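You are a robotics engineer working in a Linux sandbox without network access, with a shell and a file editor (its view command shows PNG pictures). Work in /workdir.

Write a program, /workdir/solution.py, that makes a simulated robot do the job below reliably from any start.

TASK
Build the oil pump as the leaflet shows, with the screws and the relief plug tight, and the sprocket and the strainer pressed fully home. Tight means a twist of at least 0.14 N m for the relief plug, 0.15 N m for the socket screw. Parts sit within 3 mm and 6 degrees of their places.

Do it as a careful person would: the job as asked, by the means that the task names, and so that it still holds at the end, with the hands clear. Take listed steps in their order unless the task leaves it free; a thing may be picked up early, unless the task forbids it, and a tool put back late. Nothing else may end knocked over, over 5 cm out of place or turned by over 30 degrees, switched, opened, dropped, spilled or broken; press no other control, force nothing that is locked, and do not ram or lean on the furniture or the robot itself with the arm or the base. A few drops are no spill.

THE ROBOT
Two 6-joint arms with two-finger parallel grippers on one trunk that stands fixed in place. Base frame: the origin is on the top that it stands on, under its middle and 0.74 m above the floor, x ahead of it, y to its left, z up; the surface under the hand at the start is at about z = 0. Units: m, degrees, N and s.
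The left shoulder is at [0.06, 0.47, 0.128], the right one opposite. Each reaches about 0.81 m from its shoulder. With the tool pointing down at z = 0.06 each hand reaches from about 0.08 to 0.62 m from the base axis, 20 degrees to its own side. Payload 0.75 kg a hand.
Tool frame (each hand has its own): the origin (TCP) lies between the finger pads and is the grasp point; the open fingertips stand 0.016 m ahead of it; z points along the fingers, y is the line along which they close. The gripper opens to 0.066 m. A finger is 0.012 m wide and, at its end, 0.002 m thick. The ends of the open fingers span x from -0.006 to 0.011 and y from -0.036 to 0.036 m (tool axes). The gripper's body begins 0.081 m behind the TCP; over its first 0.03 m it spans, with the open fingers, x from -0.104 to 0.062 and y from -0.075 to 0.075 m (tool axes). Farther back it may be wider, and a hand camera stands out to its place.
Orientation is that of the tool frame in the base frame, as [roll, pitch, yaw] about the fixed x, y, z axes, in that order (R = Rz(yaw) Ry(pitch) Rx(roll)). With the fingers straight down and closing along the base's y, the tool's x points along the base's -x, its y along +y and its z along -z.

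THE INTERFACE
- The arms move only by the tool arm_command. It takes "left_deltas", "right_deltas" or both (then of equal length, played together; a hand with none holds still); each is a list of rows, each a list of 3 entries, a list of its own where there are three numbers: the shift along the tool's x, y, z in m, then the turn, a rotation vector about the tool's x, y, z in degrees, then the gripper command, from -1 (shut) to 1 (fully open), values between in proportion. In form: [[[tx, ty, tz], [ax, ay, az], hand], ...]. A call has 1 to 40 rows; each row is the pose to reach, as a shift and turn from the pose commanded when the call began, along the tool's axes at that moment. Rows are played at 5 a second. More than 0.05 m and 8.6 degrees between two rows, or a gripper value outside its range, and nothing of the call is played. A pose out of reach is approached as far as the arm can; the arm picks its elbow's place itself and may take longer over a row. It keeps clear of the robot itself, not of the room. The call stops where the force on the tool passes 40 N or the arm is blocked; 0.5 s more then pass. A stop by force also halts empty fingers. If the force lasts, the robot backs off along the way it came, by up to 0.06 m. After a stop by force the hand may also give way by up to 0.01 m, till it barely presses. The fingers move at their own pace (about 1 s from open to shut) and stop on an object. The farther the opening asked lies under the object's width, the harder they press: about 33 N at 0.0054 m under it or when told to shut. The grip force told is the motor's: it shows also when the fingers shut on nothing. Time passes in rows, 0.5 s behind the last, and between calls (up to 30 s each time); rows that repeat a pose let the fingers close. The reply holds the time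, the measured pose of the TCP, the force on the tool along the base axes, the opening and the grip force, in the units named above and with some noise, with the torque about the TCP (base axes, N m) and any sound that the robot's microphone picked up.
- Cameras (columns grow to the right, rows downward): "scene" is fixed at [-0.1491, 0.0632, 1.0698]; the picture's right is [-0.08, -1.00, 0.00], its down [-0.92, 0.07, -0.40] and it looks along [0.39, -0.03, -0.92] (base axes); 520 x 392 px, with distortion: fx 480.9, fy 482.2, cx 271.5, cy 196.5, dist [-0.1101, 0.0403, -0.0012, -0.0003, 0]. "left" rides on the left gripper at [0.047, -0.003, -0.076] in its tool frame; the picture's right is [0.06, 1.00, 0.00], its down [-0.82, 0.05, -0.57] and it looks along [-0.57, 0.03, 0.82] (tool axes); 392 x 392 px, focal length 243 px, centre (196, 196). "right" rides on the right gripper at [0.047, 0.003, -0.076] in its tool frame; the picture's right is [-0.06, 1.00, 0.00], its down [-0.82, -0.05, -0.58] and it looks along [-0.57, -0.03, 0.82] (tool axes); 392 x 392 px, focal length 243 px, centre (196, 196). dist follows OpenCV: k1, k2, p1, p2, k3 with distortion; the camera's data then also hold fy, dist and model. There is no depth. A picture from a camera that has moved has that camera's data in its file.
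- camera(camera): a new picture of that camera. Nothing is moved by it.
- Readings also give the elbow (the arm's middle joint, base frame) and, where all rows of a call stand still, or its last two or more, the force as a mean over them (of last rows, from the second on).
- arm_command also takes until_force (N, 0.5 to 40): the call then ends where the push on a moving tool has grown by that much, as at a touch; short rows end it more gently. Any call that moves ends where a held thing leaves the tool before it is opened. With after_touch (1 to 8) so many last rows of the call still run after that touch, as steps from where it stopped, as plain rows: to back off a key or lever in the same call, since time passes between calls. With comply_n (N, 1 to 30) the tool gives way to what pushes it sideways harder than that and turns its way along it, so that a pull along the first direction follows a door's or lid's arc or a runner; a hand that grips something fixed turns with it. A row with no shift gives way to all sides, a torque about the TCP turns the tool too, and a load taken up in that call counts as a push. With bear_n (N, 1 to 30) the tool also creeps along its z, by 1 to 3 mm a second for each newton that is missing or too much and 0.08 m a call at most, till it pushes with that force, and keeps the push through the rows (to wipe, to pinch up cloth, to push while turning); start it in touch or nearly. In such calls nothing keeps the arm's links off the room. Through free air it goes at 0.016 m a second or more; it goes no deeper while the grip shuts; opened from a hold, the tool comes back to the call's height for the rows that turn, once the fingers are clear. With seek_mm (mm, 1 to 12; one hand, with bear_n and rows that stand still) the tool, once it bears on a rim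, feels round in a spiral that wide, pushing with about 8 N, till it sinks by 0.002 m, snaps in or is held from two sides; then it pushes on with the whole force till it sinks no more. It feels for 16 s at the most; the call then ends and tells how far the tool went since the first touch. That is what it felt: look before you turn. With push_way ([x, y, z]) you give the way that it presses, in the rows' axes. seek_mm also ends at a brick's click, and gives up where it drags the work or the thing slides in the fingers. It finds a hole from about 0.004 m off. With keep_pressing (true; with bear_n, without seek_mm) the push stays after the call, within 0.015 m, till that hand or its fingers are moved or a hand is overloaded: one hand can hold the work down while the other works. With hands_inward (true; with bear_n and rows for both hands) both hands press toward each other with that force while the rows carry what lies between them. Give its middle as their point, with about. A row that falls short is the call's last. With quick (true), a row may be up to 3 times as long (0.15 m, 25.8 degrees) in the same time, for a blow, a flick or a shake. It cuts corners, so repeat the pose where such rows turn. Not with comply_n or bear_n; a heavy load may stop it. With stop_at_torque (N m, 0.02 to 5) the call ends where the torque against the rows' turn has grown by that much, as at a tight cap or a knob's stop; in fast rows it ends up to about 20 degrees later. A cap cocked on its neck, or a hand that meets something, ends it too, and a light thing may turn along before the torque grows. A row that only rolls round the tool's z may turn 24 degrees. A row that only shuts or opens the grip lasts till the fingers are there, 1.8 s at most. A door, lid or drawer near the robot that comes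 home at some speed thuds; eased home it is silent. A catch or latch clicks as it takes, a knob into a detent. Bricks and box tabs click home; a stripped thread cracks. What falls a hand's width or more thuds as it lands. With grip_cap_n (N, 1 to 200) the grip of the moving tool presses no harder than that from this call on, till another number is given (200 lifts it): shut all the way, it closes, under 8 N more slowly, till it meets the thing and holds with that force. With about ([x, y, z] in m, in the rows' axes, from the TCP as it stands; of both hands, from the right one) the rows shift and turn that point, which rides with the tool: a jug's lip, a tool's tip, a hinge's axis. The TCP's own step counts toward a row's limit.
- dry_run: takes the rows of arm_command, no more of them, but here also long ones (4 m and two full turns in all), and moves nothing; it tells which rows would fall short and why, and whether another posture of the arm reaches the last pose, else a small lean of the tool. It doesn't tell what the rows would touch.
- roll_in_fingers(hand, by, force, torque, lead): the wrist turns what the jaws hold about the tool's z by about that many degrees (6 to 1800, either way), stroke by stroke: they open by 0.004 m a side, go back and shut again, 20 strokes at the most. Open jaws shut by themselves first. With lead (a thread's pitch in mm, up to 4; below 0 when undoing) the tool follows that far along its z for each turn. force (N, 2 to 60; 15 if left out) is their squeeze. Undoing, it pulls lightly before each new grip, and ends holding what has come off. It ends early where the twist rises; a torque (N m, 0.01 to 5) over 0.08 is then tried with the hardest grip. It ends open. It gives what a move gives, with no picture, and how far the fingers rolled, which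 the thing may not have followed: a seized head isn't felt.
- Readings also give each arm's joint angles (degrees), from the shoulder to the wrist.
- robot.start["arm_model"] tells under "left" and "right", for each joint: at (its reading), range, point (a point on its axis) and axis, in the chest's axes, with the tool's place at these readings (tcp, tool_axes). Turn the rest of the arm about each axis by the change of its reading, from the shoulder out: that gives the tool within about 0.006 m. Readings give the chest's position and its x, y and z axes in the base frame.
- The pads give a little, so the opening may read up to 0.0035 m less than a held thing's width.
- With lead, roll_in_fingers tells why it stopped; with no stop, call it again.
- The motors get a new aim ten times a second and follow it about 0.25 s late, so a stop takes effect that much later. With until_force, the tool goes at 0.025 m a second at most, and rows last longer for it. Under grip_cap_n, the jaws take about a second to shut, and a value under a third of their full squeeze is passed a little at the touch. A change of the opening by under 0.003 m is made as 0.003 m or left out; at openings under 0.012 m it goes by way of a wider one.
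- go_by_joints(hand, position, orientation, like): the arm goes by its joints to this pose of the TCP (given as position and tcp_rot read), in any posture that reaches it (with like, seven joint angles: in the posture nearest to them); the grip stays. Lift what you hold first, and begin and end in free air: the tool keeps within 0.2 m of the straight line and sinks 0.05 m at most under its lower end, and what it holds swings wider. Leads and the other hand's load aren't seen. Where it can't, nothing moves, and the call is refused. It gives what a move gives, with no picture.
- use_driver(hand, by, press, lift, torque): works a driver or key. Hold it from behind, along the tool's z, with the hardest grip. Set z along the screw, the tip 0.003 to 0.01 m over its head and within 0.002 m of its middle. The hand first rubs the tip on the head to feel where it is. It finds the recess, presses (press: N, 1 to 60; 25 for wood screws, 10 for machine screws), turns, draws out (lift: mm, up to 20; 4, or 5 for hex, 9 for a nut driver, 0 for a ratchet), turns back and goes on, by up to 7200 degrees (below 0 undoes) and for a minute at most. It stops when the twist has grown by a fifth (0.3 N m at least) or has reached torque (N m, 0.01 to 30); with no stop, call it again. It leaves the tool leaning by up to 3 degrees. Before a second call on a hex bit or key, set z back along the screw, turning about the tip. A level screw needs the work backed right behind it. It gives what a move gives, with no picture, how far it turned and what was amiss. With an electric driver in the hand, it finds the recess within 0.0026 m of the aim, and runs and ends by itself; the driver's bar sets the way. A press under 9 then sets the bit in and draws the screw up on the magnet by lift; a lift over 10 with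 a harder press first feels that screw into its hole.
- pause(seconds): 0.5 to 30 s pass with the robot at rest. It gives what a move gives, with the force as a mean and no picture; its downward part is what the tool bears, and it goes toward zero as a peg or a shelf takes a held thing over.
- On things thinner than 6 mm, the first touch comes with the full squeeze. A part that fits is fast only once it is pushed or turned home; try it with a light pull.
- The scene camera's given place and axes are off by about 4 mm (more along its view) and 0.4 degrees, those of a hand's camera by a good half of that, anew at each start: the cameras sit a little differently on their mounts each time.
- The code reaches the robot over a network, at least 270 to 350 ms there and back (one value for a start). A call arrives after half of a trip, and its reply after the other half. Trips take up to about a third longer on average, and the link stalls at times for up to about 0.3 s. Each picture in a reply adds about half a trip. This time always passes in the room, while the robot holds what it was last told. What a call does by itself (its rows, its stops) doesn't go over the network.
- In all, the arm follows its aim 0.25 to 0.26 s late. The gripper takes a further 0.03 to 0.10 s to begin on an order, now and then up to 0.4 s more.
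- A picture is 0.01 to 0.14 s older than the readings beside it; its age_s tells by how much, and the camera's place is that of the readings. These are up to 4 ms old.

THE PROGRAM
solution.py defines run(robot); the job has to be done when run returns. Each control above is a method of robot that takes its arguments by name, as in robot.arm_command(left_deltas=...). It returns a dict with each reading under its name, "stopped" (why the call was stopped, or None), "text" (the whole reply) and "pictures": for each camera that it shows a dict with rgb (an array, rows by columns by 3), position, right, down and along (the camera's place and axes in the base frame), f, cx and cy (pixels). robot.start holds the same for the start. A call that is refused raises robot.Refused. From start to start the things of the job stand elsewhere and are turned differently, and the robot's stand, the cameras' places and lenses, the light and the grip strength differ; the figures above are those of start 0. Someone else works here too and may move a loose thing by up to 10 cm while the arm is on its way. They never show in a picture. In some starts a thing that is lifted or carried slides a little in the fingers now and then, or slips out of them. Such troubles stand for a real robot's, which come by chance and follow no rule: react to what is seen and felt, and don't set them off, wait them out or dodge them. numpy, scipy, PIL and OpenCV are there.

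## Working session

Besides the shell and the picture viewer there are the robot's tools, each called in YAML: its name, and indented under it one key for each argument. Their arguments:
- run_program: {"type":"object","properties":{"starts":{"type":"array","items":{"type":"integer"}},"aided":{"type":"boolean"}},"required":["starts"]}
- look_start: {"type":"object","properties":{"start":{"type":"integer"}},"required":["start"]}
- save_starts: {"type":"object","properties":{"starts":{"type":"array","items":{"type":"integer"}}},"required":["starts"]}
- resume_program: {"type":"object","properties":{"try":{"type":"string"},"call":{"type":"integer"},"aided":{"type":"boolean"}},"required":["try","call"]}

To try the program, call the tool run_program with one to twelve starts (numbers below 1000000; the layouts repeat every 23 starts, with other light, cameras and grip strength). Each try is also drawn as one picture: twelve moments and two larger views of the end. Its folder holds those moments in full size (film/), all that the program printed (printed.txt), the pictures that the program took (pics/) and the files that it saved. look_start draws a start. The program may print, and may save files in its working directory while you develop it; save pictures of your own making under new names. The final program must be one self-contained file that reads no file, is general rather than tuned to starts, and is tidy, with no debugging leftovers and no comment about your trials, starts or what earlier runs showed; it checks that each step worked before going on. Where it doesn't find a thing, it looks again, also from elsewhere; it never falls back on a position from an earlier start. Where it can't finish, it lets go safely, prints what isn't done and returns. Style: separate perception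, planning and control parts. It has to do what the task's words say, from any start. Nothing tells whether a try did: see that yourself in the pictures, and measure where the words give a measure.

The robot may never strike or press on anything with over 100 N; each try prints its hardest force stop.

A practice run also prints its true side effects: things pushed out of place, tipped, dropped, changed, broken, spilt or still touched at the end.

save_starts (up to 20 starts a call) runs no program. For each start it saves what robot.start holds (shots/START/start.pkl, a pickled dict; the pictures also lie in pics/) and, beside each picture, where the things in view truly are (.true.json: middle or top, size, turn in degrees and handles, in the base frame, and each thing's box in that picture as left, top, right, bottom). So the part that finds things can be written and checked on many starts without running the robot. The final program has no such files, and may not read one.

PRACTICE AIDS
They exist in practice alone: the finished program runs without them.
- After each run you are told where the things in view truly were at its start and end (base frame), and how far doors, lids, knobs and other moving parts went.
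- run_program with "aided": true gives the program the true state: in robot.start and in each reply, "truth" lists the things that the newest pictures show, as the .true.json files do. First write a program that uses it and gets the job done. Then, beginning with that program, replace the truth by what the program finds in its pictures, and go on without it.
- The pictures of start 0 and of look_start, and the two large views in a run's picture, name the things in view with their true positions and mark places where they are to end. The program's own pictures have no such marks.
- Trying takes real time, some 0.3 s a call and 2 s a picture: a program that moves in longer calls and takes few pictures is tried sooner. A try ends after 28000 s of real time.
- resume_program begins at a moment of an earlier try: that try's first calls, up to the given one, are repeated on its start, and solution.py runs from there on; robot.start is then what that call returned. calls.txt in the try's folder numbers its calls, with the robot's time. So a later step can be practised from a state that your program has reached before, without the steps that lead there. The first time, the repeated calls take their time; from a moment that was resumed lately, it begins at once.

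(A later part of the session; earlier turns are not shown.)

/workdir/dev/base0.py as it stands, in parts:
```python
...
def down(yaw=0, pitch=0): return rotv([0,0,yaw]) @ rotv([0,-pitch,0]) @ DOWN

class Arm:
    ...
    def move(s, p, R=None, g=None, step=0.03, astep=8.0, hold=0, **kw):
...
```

run_program:
  starts: [10]
  aided: true

```text
start 10: the program ran to its end; ended at 47 s after 34 calls; force stops 0; side effects: none; picture: runs/003_start10/film.png
truly, at the start (base frame, m): idler pin middle [0.3, 0.295, 0.023], turned -90.0 degrees; drive gear middle [0.3, 0.349, 0.05], turned -90.0 degrees; idler gear middle [0.25, 0.49, 0.012], turned -119.0 degrees; relief piston middle [0.275, -0.104, 0.015], turned -90.0 degrees; relief spring middle [0.275, -0.14, 0.015], turned -90.0 degrees; pump cover middle [0.359, 0.479, 0.014], turned -105.0 degrees; shaft seal middle [0.049, -0.214, 0.005], turned -100.0 degrees; relief plug middle [0.225, -0.178, 0.019], turned -90.0 degrees; chain sprocket middle [0.368, -0.254, 0.009], turned -99.0 degrees; oil strainer middle [0.21, 0.35, 0.044], turned -90.0 degrees; socket screw middle [0.207, -0.14, 0.018], turned -90.0 degrees; socket screw middle [0.207, -0.104, 0.018], turned -90.0 degrees; socket screw middle [0.241, -0.14, 0.018], turned -90.0 degrees; socket screw middle [0.241, -0.104, 0.018], turned -90.0 degrees; hex key middle [0.307, -0.178, 0.07], turned -90.0 degrees; leaflet middle [0.526, 0.022, 0.133], turned -91.0 degrees
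truly, at the end (base frame, m): idler pin middle [0.3, 0.295, 0.023], turned -90.0 degrees; drive gear middle [0.3, 0.349, 0.05], turned -90.0 degrees; idler gear middle [0.25, 0.49, 0.012], turned -119.0 degrees; relief piston middle [0.275, -0.104, 0.015], turned -90.0 degrees; relief spring middle [0.275, -0.14, 0.015], turned -90.0 degrees; pump cover middle [0.359, 0.479, 0.014], turned -105.0 degrees; shaft seal middle [0.049, -0.214, 0.005], turned -100.0 degrees; relief plug middle [0.225, -0.178, 0.019], turned -90.0 degrees; chain sprocket middle [0.368, -0.254, 0.009], turned -99.0 degrees; oil strainer middle [0.21, 0.35, 0.044], turned -90.0 degrees; socket screw middle [0.207, -0.14, 0.018], turned -90.0 degrees; socket screw middle [0.207, -0.104, 0.018], turned -90.0 degrees; socket screw middle [0.241, -0.14, 0.018], turned -90.0 degrees; socket screw middle [0.241, -0.104, 0.018], turned -90.0 degrees; hex key middle [0.307, -0.178, 0.07], turned -90.0 degrees; leaflet middle [0.526, 0.022, 0.133], turned -91.0 degrees
e": "idler pin", "centre": [0.3, 0.295, 0.023], "size": [0.012, 0.012, 0.037], "yaw": -90.0, "tilt": 0, "foot_top_z": [0.004, 0.041]}, {"name": "drive gear", "centre": [0.3, 0.349, 0.05], "size": [0.038, 0.038, 0.092], "yaw": -90.0, "tilt": 0, "foot_top_z": [0.004, 0.096]}, {"name": "idler gea
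clock: 1.7
left_position: [0.3432, 0.0795, 0.2336]
left_tcp_rot: [179.2, -0.5, 179.7]
left_ft_force: [4.4, -6.2, 3.8]
left_torque: [0.15, 0.18, 0.01]
left_opening: 0.0659
left_finger_force: 0.2
left_joint angles: [54.1, 28.0, 0.0, 48.8, 0.0, 104.1, 53.7]
left_elbow: [0.1739, 0.3131, 0.365]
right_position: [0.2508, -0.35, 0.2491]
right_tcp_rot: [-180.0, -0.3, 179.8]
right_ft_force: [3.9, 2.4, 2.2]
right_torque: [-0.15, 0.17, 0.01]
right_opening: 0.0659
right_finger_force: 0.0
right_joint angles: [32.0, -25.0, 0.0, 110.5, 0.2, 94.8, 32.1]
right_elbow: [-0.0022, -0.508, 0.4251]
right joints allow a turn about the tool's z of: [140.0, -200.0]
chest position: [-0.0002, 0.0001, 0.1279]
chest axes: [[1.0, 0.0, 0.0], [0.0, 1.0, 0.0], [0.0, 0.0, 1.0]]
dict_keys(['stopped', 'text', 'clock', 'left_position', 'left_tcp_rot', 'left_ft_force', 'left_torque', 'left_opening', 'left_finger_force', 'left_joint angles', 'left_elbow', 'right_position', 'right_tcp_rot', 'right_ft_force', 'right_torque', 'right_opening', 'right_finger_force', 'right_joint angles', 'right_elbow', "right joints allow a turn about the tool's z of", 'chest position', 'chest axes', 'truth', 'pictures']) dict_keys([])
left 0.168 0.225 [0.501 0.19  0.241] [0.5014 0.19   0.2338] None
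left 0.168 0.14 [0.462 0.19  0.165] [0.4628 0.1917 0.1601] None
left 0.168 0.055 [0.432 0.19  0.094] [0.4314 0.1913 0.0994] None
left 0.084 0.225 [0.501 0.106 0.241] [0.5004 0.109  0.2429] None
left 0.084 0.14 [0.462 0.106 0.165] [0.4632 0.1072 0.1575] None
left 0.084 0.055 [0.432 0.106 0.094] [0.433  0.1069 0.1015] None
left 0.0 0.225 [0.501 0.022 0.241] [0.5006 0.024  0.2425] None
left 0.0 0.14 [0.462 0.022 0.165] [0.4608 0.0235 0.1505] None
left 0.0 0.055 [0.432 0.022 0.094] [0.4323 0.0233 0.0984] None
right -0.084 0.225 [ 0.501 -0.062  0.241] [ 0.5013 -0.0626  0.2404] None
right -0.084 0.14 [ 0.462 -0.062  0.165] [ 0.4632 -0.0603  0.1513] None
right -0.084 0.055 [ 0.432 -0.062  0.094] [ 0.4329 -0.06    0.0958] None
right -0.168 0.225 [ 0.501 -0.146  0.241] [ 0.5009 -0.1441  0.2264] None
right -0.168 0.14 [ 0.462 -0.146  0.165] [ 0.462  -0.147   0.1569] None
right -0.168 0.055 [ 0.432 -0.146  0.094] [ 0.4341 -0.1473  0.0996] None
```

```bash
cd /workdir; ls runs/003_start10 runs/003_start10/pics | head -60; head -c 900 runs/003_start10/printed.txt; echo; head -5 runs/003_start10/calls.txt | cut -c1-300
```

```text
runs/003_start10:
calls.txt
film
film.png
pics
printed.txt
solution.py

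runs/003_start10/pics:
000_left.json
000_left.png
000_right.json
000_right.png
000_scene.json
000_scene.png
003_left.json
003_left.png
006_left.json
006_left.png
008_left.json
008_left.png
011_left.json
011_left.png
013_left.json
013_left.png
015_left.json
015_left.png
018_left.json
018_left.png
020_left.json
020_left.png
022_left.json
022_left.png
026_right.json
026_right.png
029_right.json
029_right.png
031_right.json
031_right.png
034_right.json
034_right.png
036_right.json
036_right.png
038_right.json
038_right.png
041_scene.json
041_scene.png
/workdir/runs/003_start10 ['.link', 'solution.py', 'printed.txt', 'pics'] 3.13.15 (main, Aug  5 2026, 12:25:43) [GCC 15.3.0] ['Refused', 'start']
['shots', 'solution.py', 'dev', 'tmp', 'pics', 'start0', 'runs']
[{"name": "idler pin", "centre": [0.3, 0.295, 0.023], "size": [0.012, 0.012, 0.037], "yaw": -90.0, "tilt": 0, "foot_top_z": [0.004, 0.041]}, {"name": "drive gear", "centre": [0.3, 0.349, 0.05], "size": [0.038, 0.038, 0.092], "yaw": -90.0, "tilt": 0, "foot_top_z": [0.004, 0.096]}, {"name": "idler gea
clock: 1.7
left_position: [0.3432, 0.0795, 0.2336]
left_tcp_rot: [179.2, -0.5, 179.7]
left_ft_force: [4.4, -6.2, 3.8]
left_torque: [0.15, 0.18, 0.01]
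left_opening: 0.0659
left_finger_force: 0.2
left_joint angles: [54.1, 28.0, 0.0, 48.8, 0.0, 104.1, 53.7]
left_elbow: [0.1739, 0.3131, 0.365]
right_position: [0.2508, -0.35, 0.2491]
right_tcp_rot: [-180.0, -0.3, 179.8]
right_ft_force: [3.9
1 1.7 s arm_command
2 4.3 s arm_command
3 4.6 s camera
4 6.5 s arm_command
5 6.8 s camera
```

```bash
cd /workdir; cat > tmp/lf.py <<'E'
import cv2, numpy as np, glob
fs=sorted(f for f in glob.glob('runs/003_start10/pics/*.png') if '000_' not in f and 'scene' not in f)
ims=[cv2.rotate(cv2.imread(f),cv2.ROTATE_180) for f in fs]
for r in range(3):
    row=[cv2.resize(ims[c*3+r][100:,30:-30],None,fx=1.9,fy=1.9,interpolation=cv2.INTER_CUBIC) for c in range(5)]
    row.append(np.zeros_like(row[0]))
    cv2.imwrite(f'tmp/lf{r}.png',np.vstack([np.hstack(row[:3]),np.hstack(row[3:])]))
E
python3 tmp/lf.py
```

```text
(no output)
```

View /workdir/tmp/lf0.png

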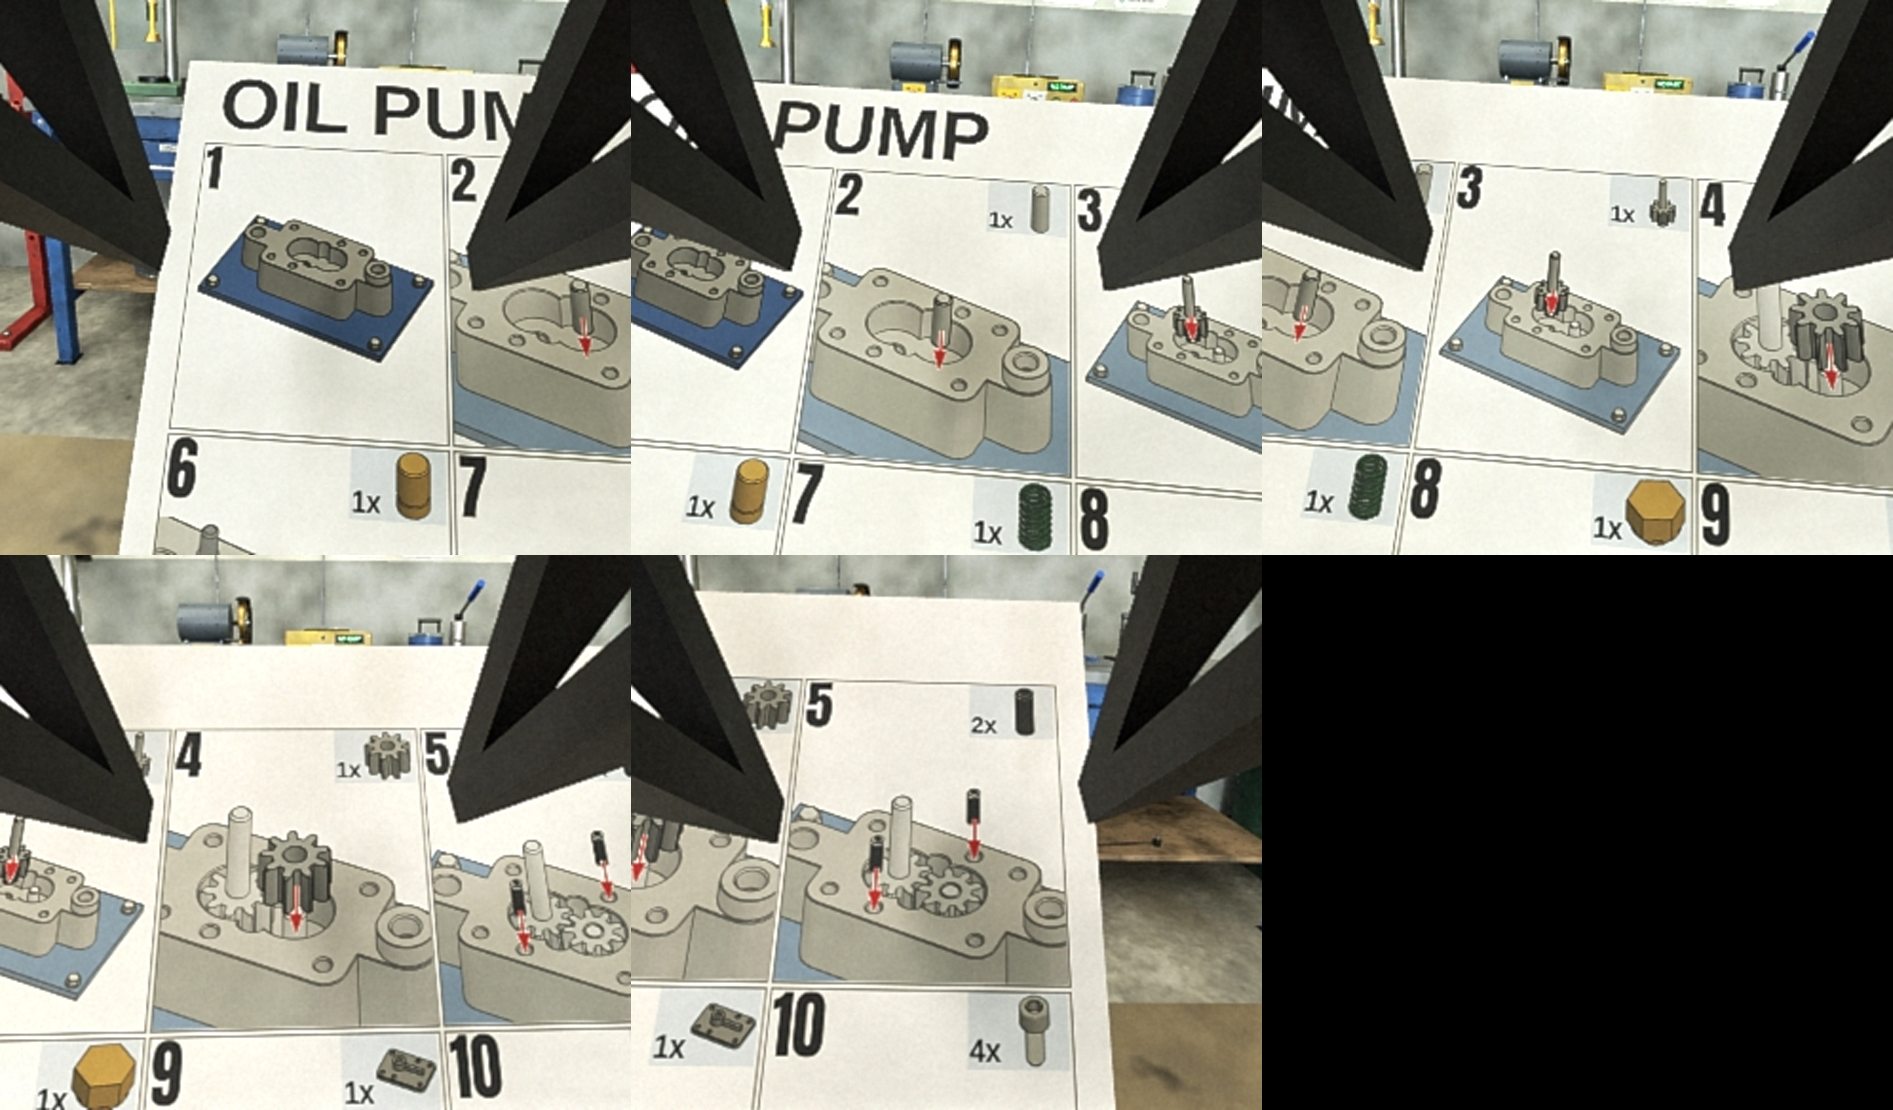

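View /workdir/tmp/lf1.png

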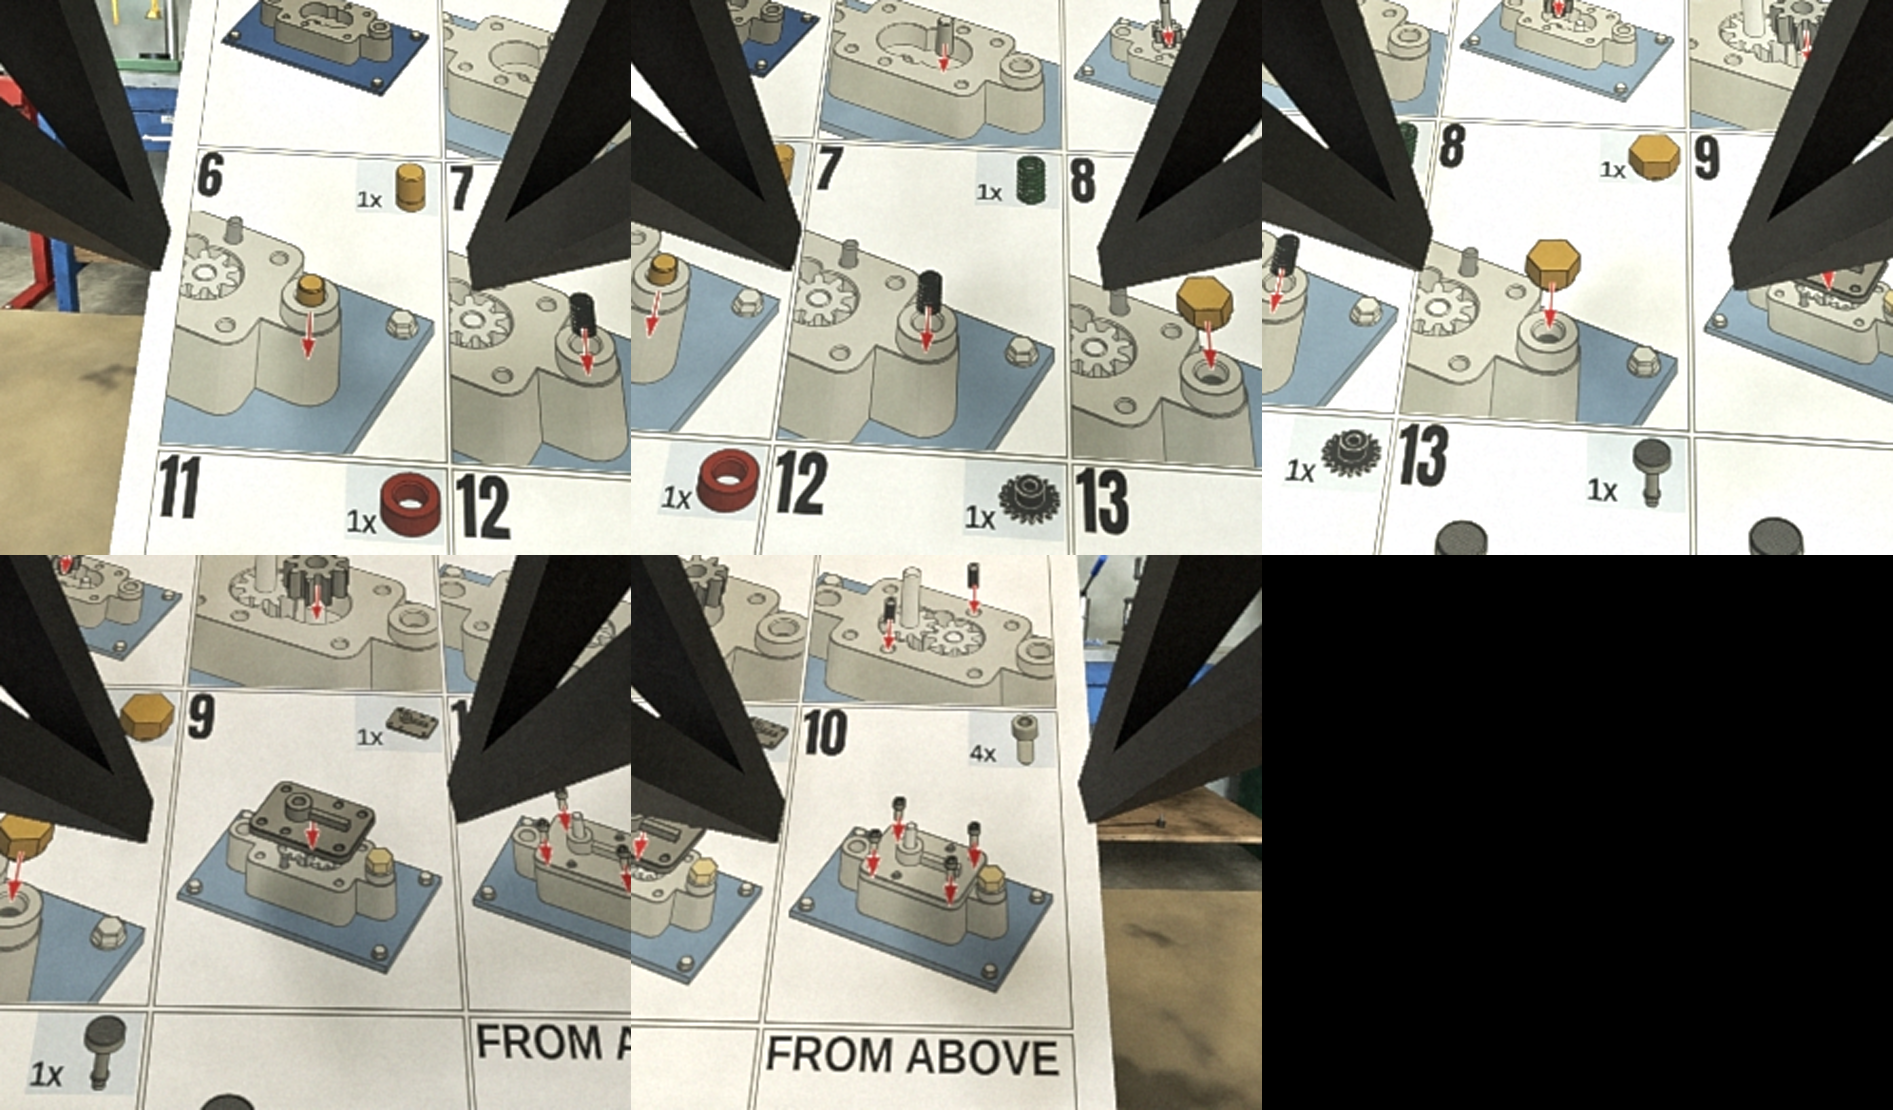

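View /workdir/tmp/lf2.png

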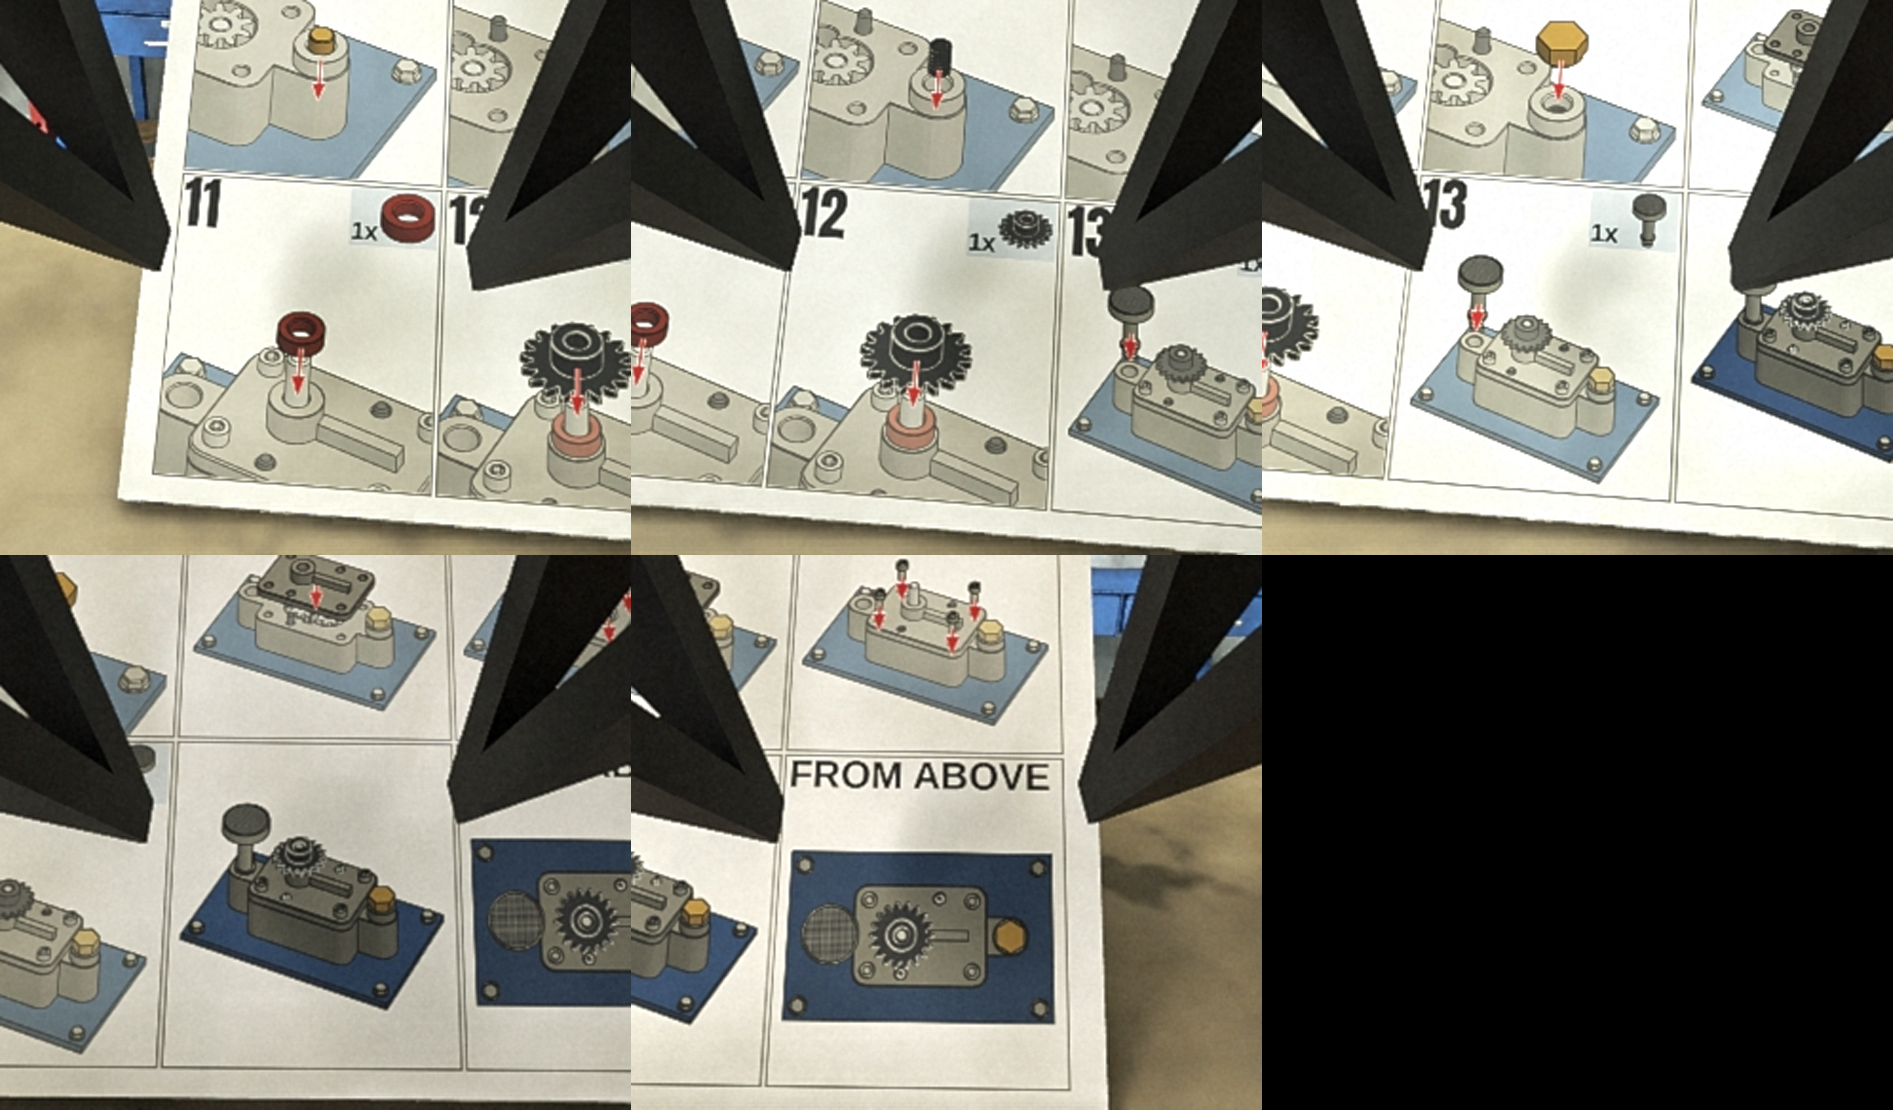

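```bash
cd /workdir
cat > dev/exp2.py <<'E'
def run(robot):
    L, R = Arm(robot,'left'), Arm(robot,'right')
    camt = np.array([0.047,0,-0.076])
    log=[]
    def view(arm, tgt, yaw, pitch, dist, name, lk=(-0.50,0,0.866)):
        Rt = down(yaw, pitch)
        cam = np.array(tgt) - Rt@np.array(lk)*dist
        p = cam - Rt@camt
        r = arm.move(p, Rt, hold=3)
        c = robot.camera(camera=arm.side)
        print(name, arm.side, p.round(3), arm.p, r['stopped'])
        log.append((name, arm.side, {k:v for k,v in c.items()}))
    R.move([0.25,-0.35,0.25], down())
    B=[0.25,0.085,0.03]
    for yaw,pitch,d in ((0,0,0.25),(0,-25,0.22),(0,-25,0.16),(0,0,0.16),(-45,0,0.17),(-90,0,0.17),(-135,0,0.17),(-90,20,0.17),(45,0,0.17),(0,25,0.19)):
        view(L,B,yaw,pitch,d,'body')
    L.move([0.25,0.2,0.22], down())
    T=[0.255,0.32,0.03]
    for yaw,pitch,d in ((0,0,0.27),(0,-25,0.22),(-90,0,0.22),(90,0,0.22),(0,30,0.22)):
        view(L,T,yaw,pitch,d,'ltray')
    view(L,[0.25,0.27,0.02],0,0,0.15,'dowel')
    L.move([0.25,0.3,0.22], down())
    for yaw,pitch,d in ((0,0,0.2),(0,-25,0.17),(0,25,0.15)):
        view(L,[0.359,0.479,0.014],yaw,pitch,d,'cover')
    for yaw,pitch,d in ((0,-25,0.14),(0,15,0.14)):
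        view(L,[0.25,0.49,0.012],yaw,pitch,d,'idler')
    L.move([0.28,0.4,0.25], down())
    robot.camera(camera='scene')
    T=[0.25,-0.14,0.02]
    for yaw,pitch,d in ((0,0,0.28),(0,-25,0.26),(90,0,0.26),(-90,0,0.26)):
        view(R,T,yaw,pitch,d,'rtray')
    R.move([0.2,-0.2,0.22], down())
    view(R,[0.22,-0.13,0.02],0,0,0.15,'rtray')
    view(R,[0.22,-0.13,0.02],0,30,0.17,'rtray')
    R.move([0.2,-0.28,0.2], down())
    for yaw,pitch,d in ((0,-25,0.15),(0,15,0.14)):
        view(R,[0.368,-0.265,0.009],yaw,pitch,d,'spro')
    R.move([0.3,-0.3,0.2], down())
    R.move([0.1,-0.22,0.2], down(90))
    for yaw,pitch,d in ((90,-25,0.13),(90,15,0.13)):
        view(R,[0.049,-0.214,0.005],yaw,pitch,d,'seal')
    pickle.dump(log,open('log.pkl','wb'))
E
cat dev/base0.py dev/exp2.py > solution.py
```

```text
(no output)
```

run_program:
  starts: [10]
  aided: true

```text
start 10: the program ran to its end; ended at 125 s after 71 calls; force stops 0; side effects: none; picture: runs/004_start10/film.png
truly, at the start (base frame, m): idler pin middle [0.3, 0.295, 0.023], turned -90.0 degrees; drive gear middle [0.3, 0.349, 0.05], turned -90.0 degrees; idler gear middle [0.25, 0.49, 0.012], turned -119.0 degrees; relief piston middle [0.275, -0.104, 0.015], turned -90.0 degrees; relief spring middle [0.275, -0.14, 0.015], turned -90.0 degrees; pump cover middle [0.359, 0.479, 0.014], turned -105.0 degrees; shaft seal middle [0.049, -0.214, 0.005], turned -100.0 degrees; relief plug middle [0.225, -0.178, 0.019], turned -90.0 degrees; chain sprocket middle [0.368, -0.254, 0.009], turned -99.0 degrees; oil strainer middle [0.21, 0.35, 0.044], turned -90.0 degrees; socket screw middle [0.207, -0.14, 0.018], turned -90.0 degrees; socket screw middle [0.207, -0.104,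 0.018], turned -90.0 degrees; socket screw middle [0.241, -0.14, 0.018], turned -90.0 degrees; socket screw middle [0.241, -0.104, 0.018], turned -90.0 degrees; hex key middle [0.307, -0.178, 0.07], turned -90.0 degrees; leaflet middle [0.526, 0.022, 0.133], turned -91.0 degrees
truly, at the end (base frame, m): idler pin middle [0.3, 0.295, 0.023], turned -90.0 degrees; drive gear middle [0.3, 0.349, 0.05], turned -90.0 degrees; idler gear middle [0.25, 0.49, 0.012], turned -119.0 degrees; pump cover middle [0.359, 0.479, 0.014], turned -105.0 degrees; shaft seal middle [0.049, -0.214, 0.005], turned -100.0 degrees; dowel middle [0.247, 0.29, 0.016], turned -90.0 degrees; dowel middle [0.207, 0.29, 0.016], turned -90.0 degrees; chain sprocket middle [0.368, -0.254, 0.009], turned -99.0 degrees; oil strainer middle [0.21, 0.35, 0.044], turned -90.0 degrees; socket screw middle [0.207, -0.104, 0.018], turned -90.0 degrees; hex key middle [0.305, -0.177, 0.07], turned -141.0 degrees
body left [0.172 0.085 0.17 ] [0.1724 0.085  0.1663] None
body left [0.241 0.085 0.16 ] [0.2415 0.087  0.162 ] None
body left [0.247 0.085 0.101] [0.2444 0.0831 0.1069] None
body left [0.217 0.085 0.093] [0.2166 0.0842 0.0886] None
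body left [0.223 0.112 0.101] [0.2229 0.1099 0.0981] None
body left [0.25  0.123 0.101] [0.2494 0.1235 0.0985] None
body left [0.277 0.112 0.101] [0.2753 0.113  0.103 ] None
body left [0.25  0.145 0.084] [0.2494 0.1448 0.0826] None
body left [0.223 0.058 0.101] [0.224  0.0605 0.1027] None
body left [0.169 0.085 0.09 ] [0.1704 0.0845 0.0862] None
ltray left [0.167 0.32  0.188] [0.169  0.3209 0.1887] None
ltray left [0.246 0.32  0.16 ] [0.2452 0.3231 0.16  ] None
ltray left [0.255 0.383 0.145] [0.2542 0.3818 0.1439] None
ltray left [0.255 0.257 0.145] [0.2532 0.2591 0.1446] None
ltray left [0.143 0.32  0.098] [0.1451 0.3178 0.0975] None
dowel left [0.222 0.27  0.074] [0.222  0.2713 0.0744] None
cover left [0.306 0.479 0.111] [0.306  0.4768 0.111 ] None
cover left [0.355 0.479 0.095] [0.3516 0.4765 0.0918] None
cover left [0.311 0.479 0.051] [0.3104 0.4758 0.049 ] None
idler left [0.248 0.49  0.063] [0.2449 0.4869 0.0613] None
idler left [0.216 0.49  0.05 ] [0.2166 0.4881 0.0489] None
rtray right [ 0.157 -0.14   0.186] [ 0.1572 -0.1423  0.1863] None
rtray right [ 0.238 -0.14   0.19 ] [ 0.2386 -0.1418  0.1908] None
rtray right [ 0.25  -0.223  0.169] [ 0.2498 -0.221   0.1675] None
rtray right [ 0.25  -0.057  0.169] [ 0.2505 -0.0576  0.1691] None
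rtray right [ 0.192 -0.13   0.074] [ 0.1955 -0.1293  0.0791] None
rtray right [ 0.151 -0.13   0.063] [ 0.153  -0.1283  0.0658] None
spro right [ 0.365 -0.265  0.07 ] [ 0.3649 -0.2637  0.0704] None
spro right [ 0.334 -0.265  0.047] [ 0.3416 -0.2706  0.0474] None
seal right [ 0.049 -0.215  0.046] [ 0.0526 -0.2163  0.0461] None
seal right [ 0.049 -0.241  0.036] [ 0.0516 -0.2409  0.035 ] None
```

```bash
cd /workdir; cat > dev/mont.py <<'E'
import cv2, numpy as np
def mont(ims, path, cols=3, scale=1.0, labels=None):
    out=[]
    for i,im in enumerate(ims):
        im=np.ascontiguousarray(im[:,:,::-1]) if im.ndim==3 else cv2.cvtColor(im,cv2.COLOR_GRAY2BGR)
        if scale!=1: im=cv2.resize(im,None,fx=scale,fy=scale,interpolation=cv2.INTER_CUBIC if scale>1 else cv2.INTER_AREA)
        cv2.putText(im,str(labels[i] if labels else i),(4,16),0,0.55,(0,255,255),1,cv2.LINE_AA)
        out.append(im)
    H=max(o.shape[0] for o in out); W=max(o.shape[1] for o in out)
    out=[cv2.copyMakeBorder(o,0,H-o.shape[0],0,W-o.shape[1],cv2.BORDER_CONSTANT) for o in out]
    while len(out)%cols: out.append(np.zeros_like(out[0]))
    cv2.imwrite(path,np.vstack([np.hstack(out[i:i+cols]) for i in range(0,len(out),cols)]))
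E
python3 -c "
import sys; sys.path.insert(0,'dev')
from mont import *; import pickle
log=pickle.load(open('runs/004_start10/log.pkl','rb'))
ims=[c['pictures'][s]['rgb'] for n,s,c in log]
mont([ims[i] for i in (1,2,3,5,7,9)],'tmp/a.png',3,1.6,[1,2,3,5,7,9])
mont([ims[i] for i in (10,11,12,13,14,15)],'tmp/b.png',3,1.6,[10,11,12,13,14,15])
"
```

```text
(no output)
```

View /workdir/tmp/a.png

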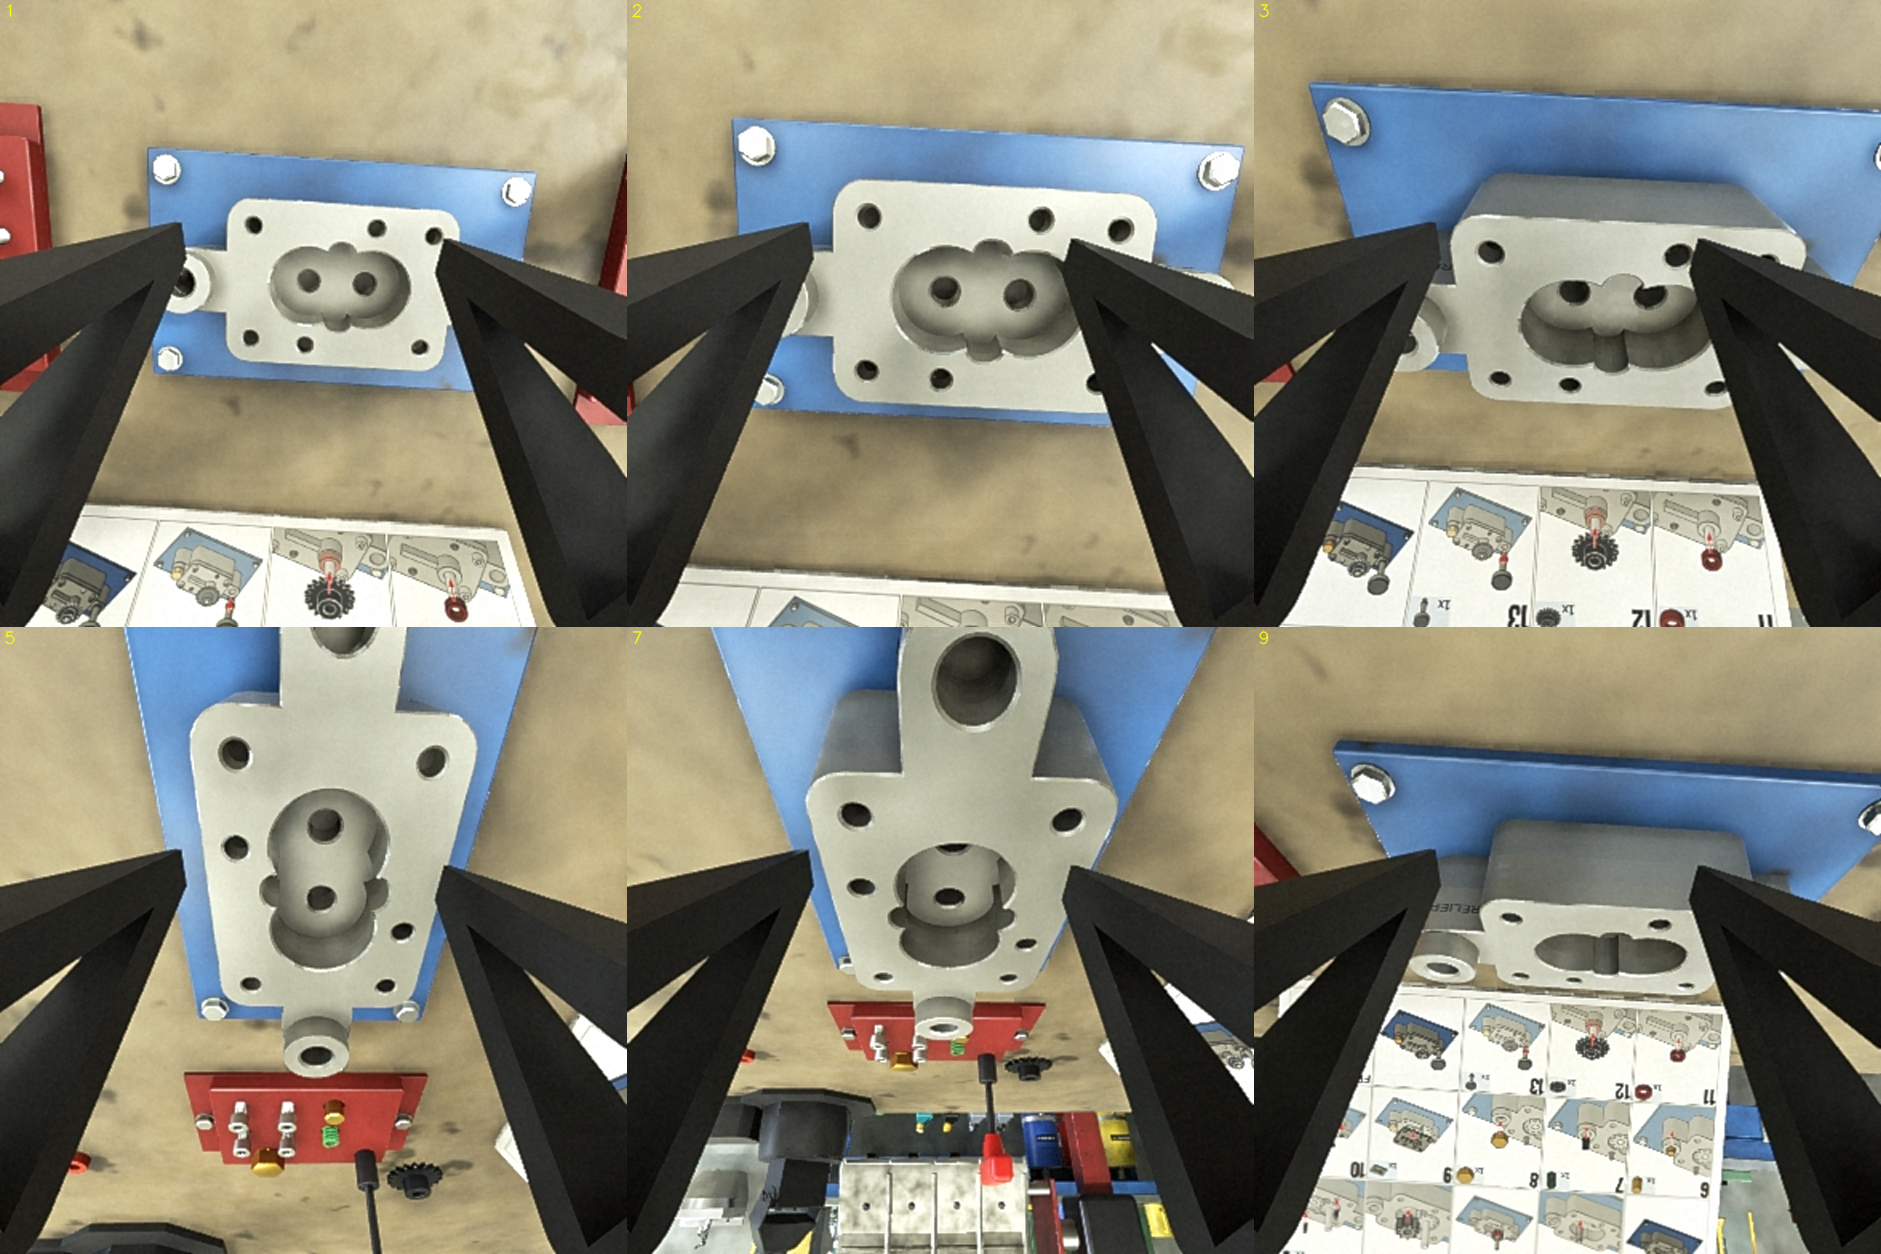

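View /workdir/tmp/b.png

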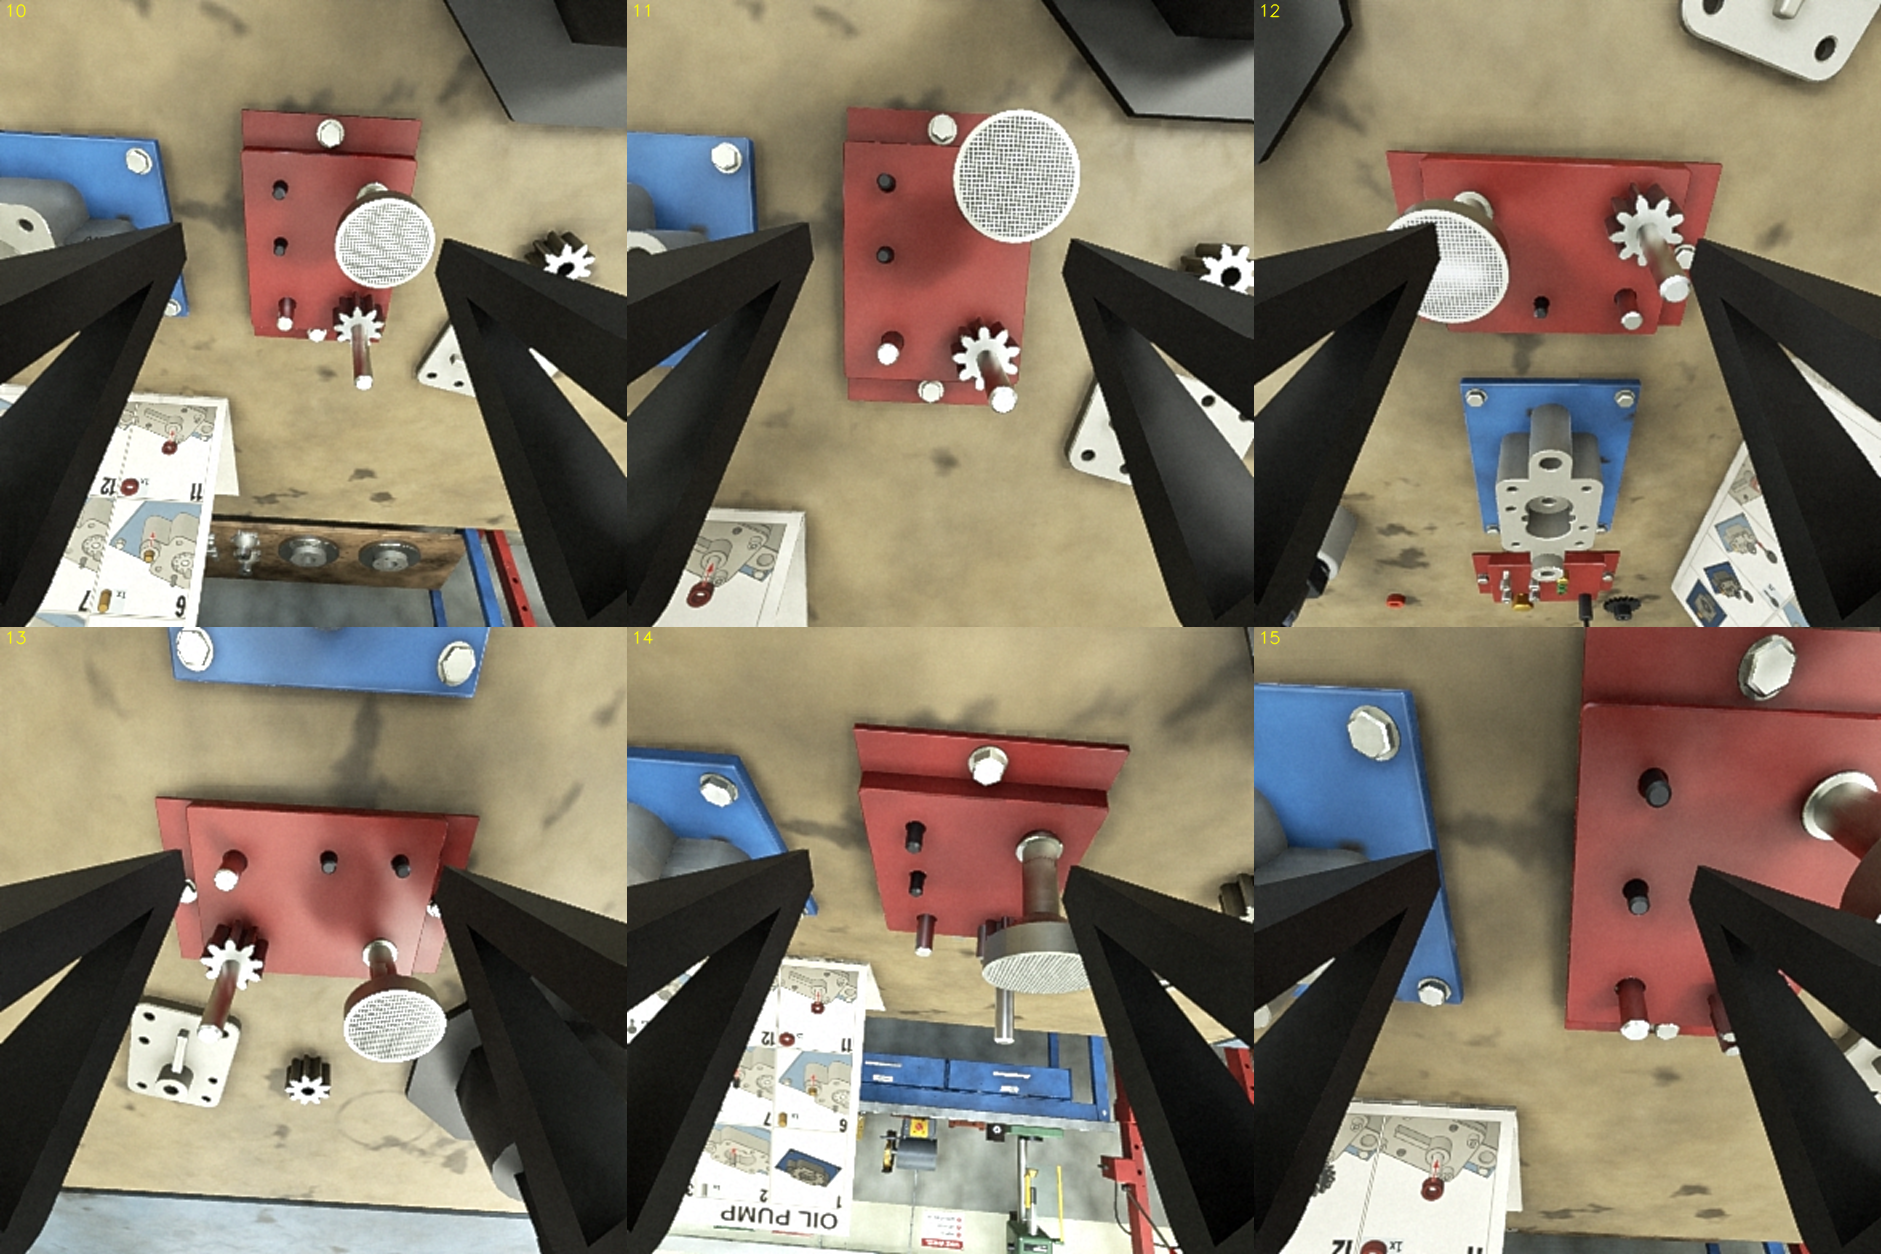

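```bash
cd /workdir; python3 -c "
import sys; sys.path.insert(0,'dev')
from mont import *; import pickle
log=pickle.load(open('runs/004_start10/log.pkl','rb'))
ims=[c['pictures'][s]['rgb'] for n,s,c in log]
I=(16,17,18,19,20,21,22,23,24,25,26,27,28,29,30)
mont([ims[i][20:340,40:360] for i in I],'tmp/a.png',5,1.25,I)
"
```

```text
(no output)
```

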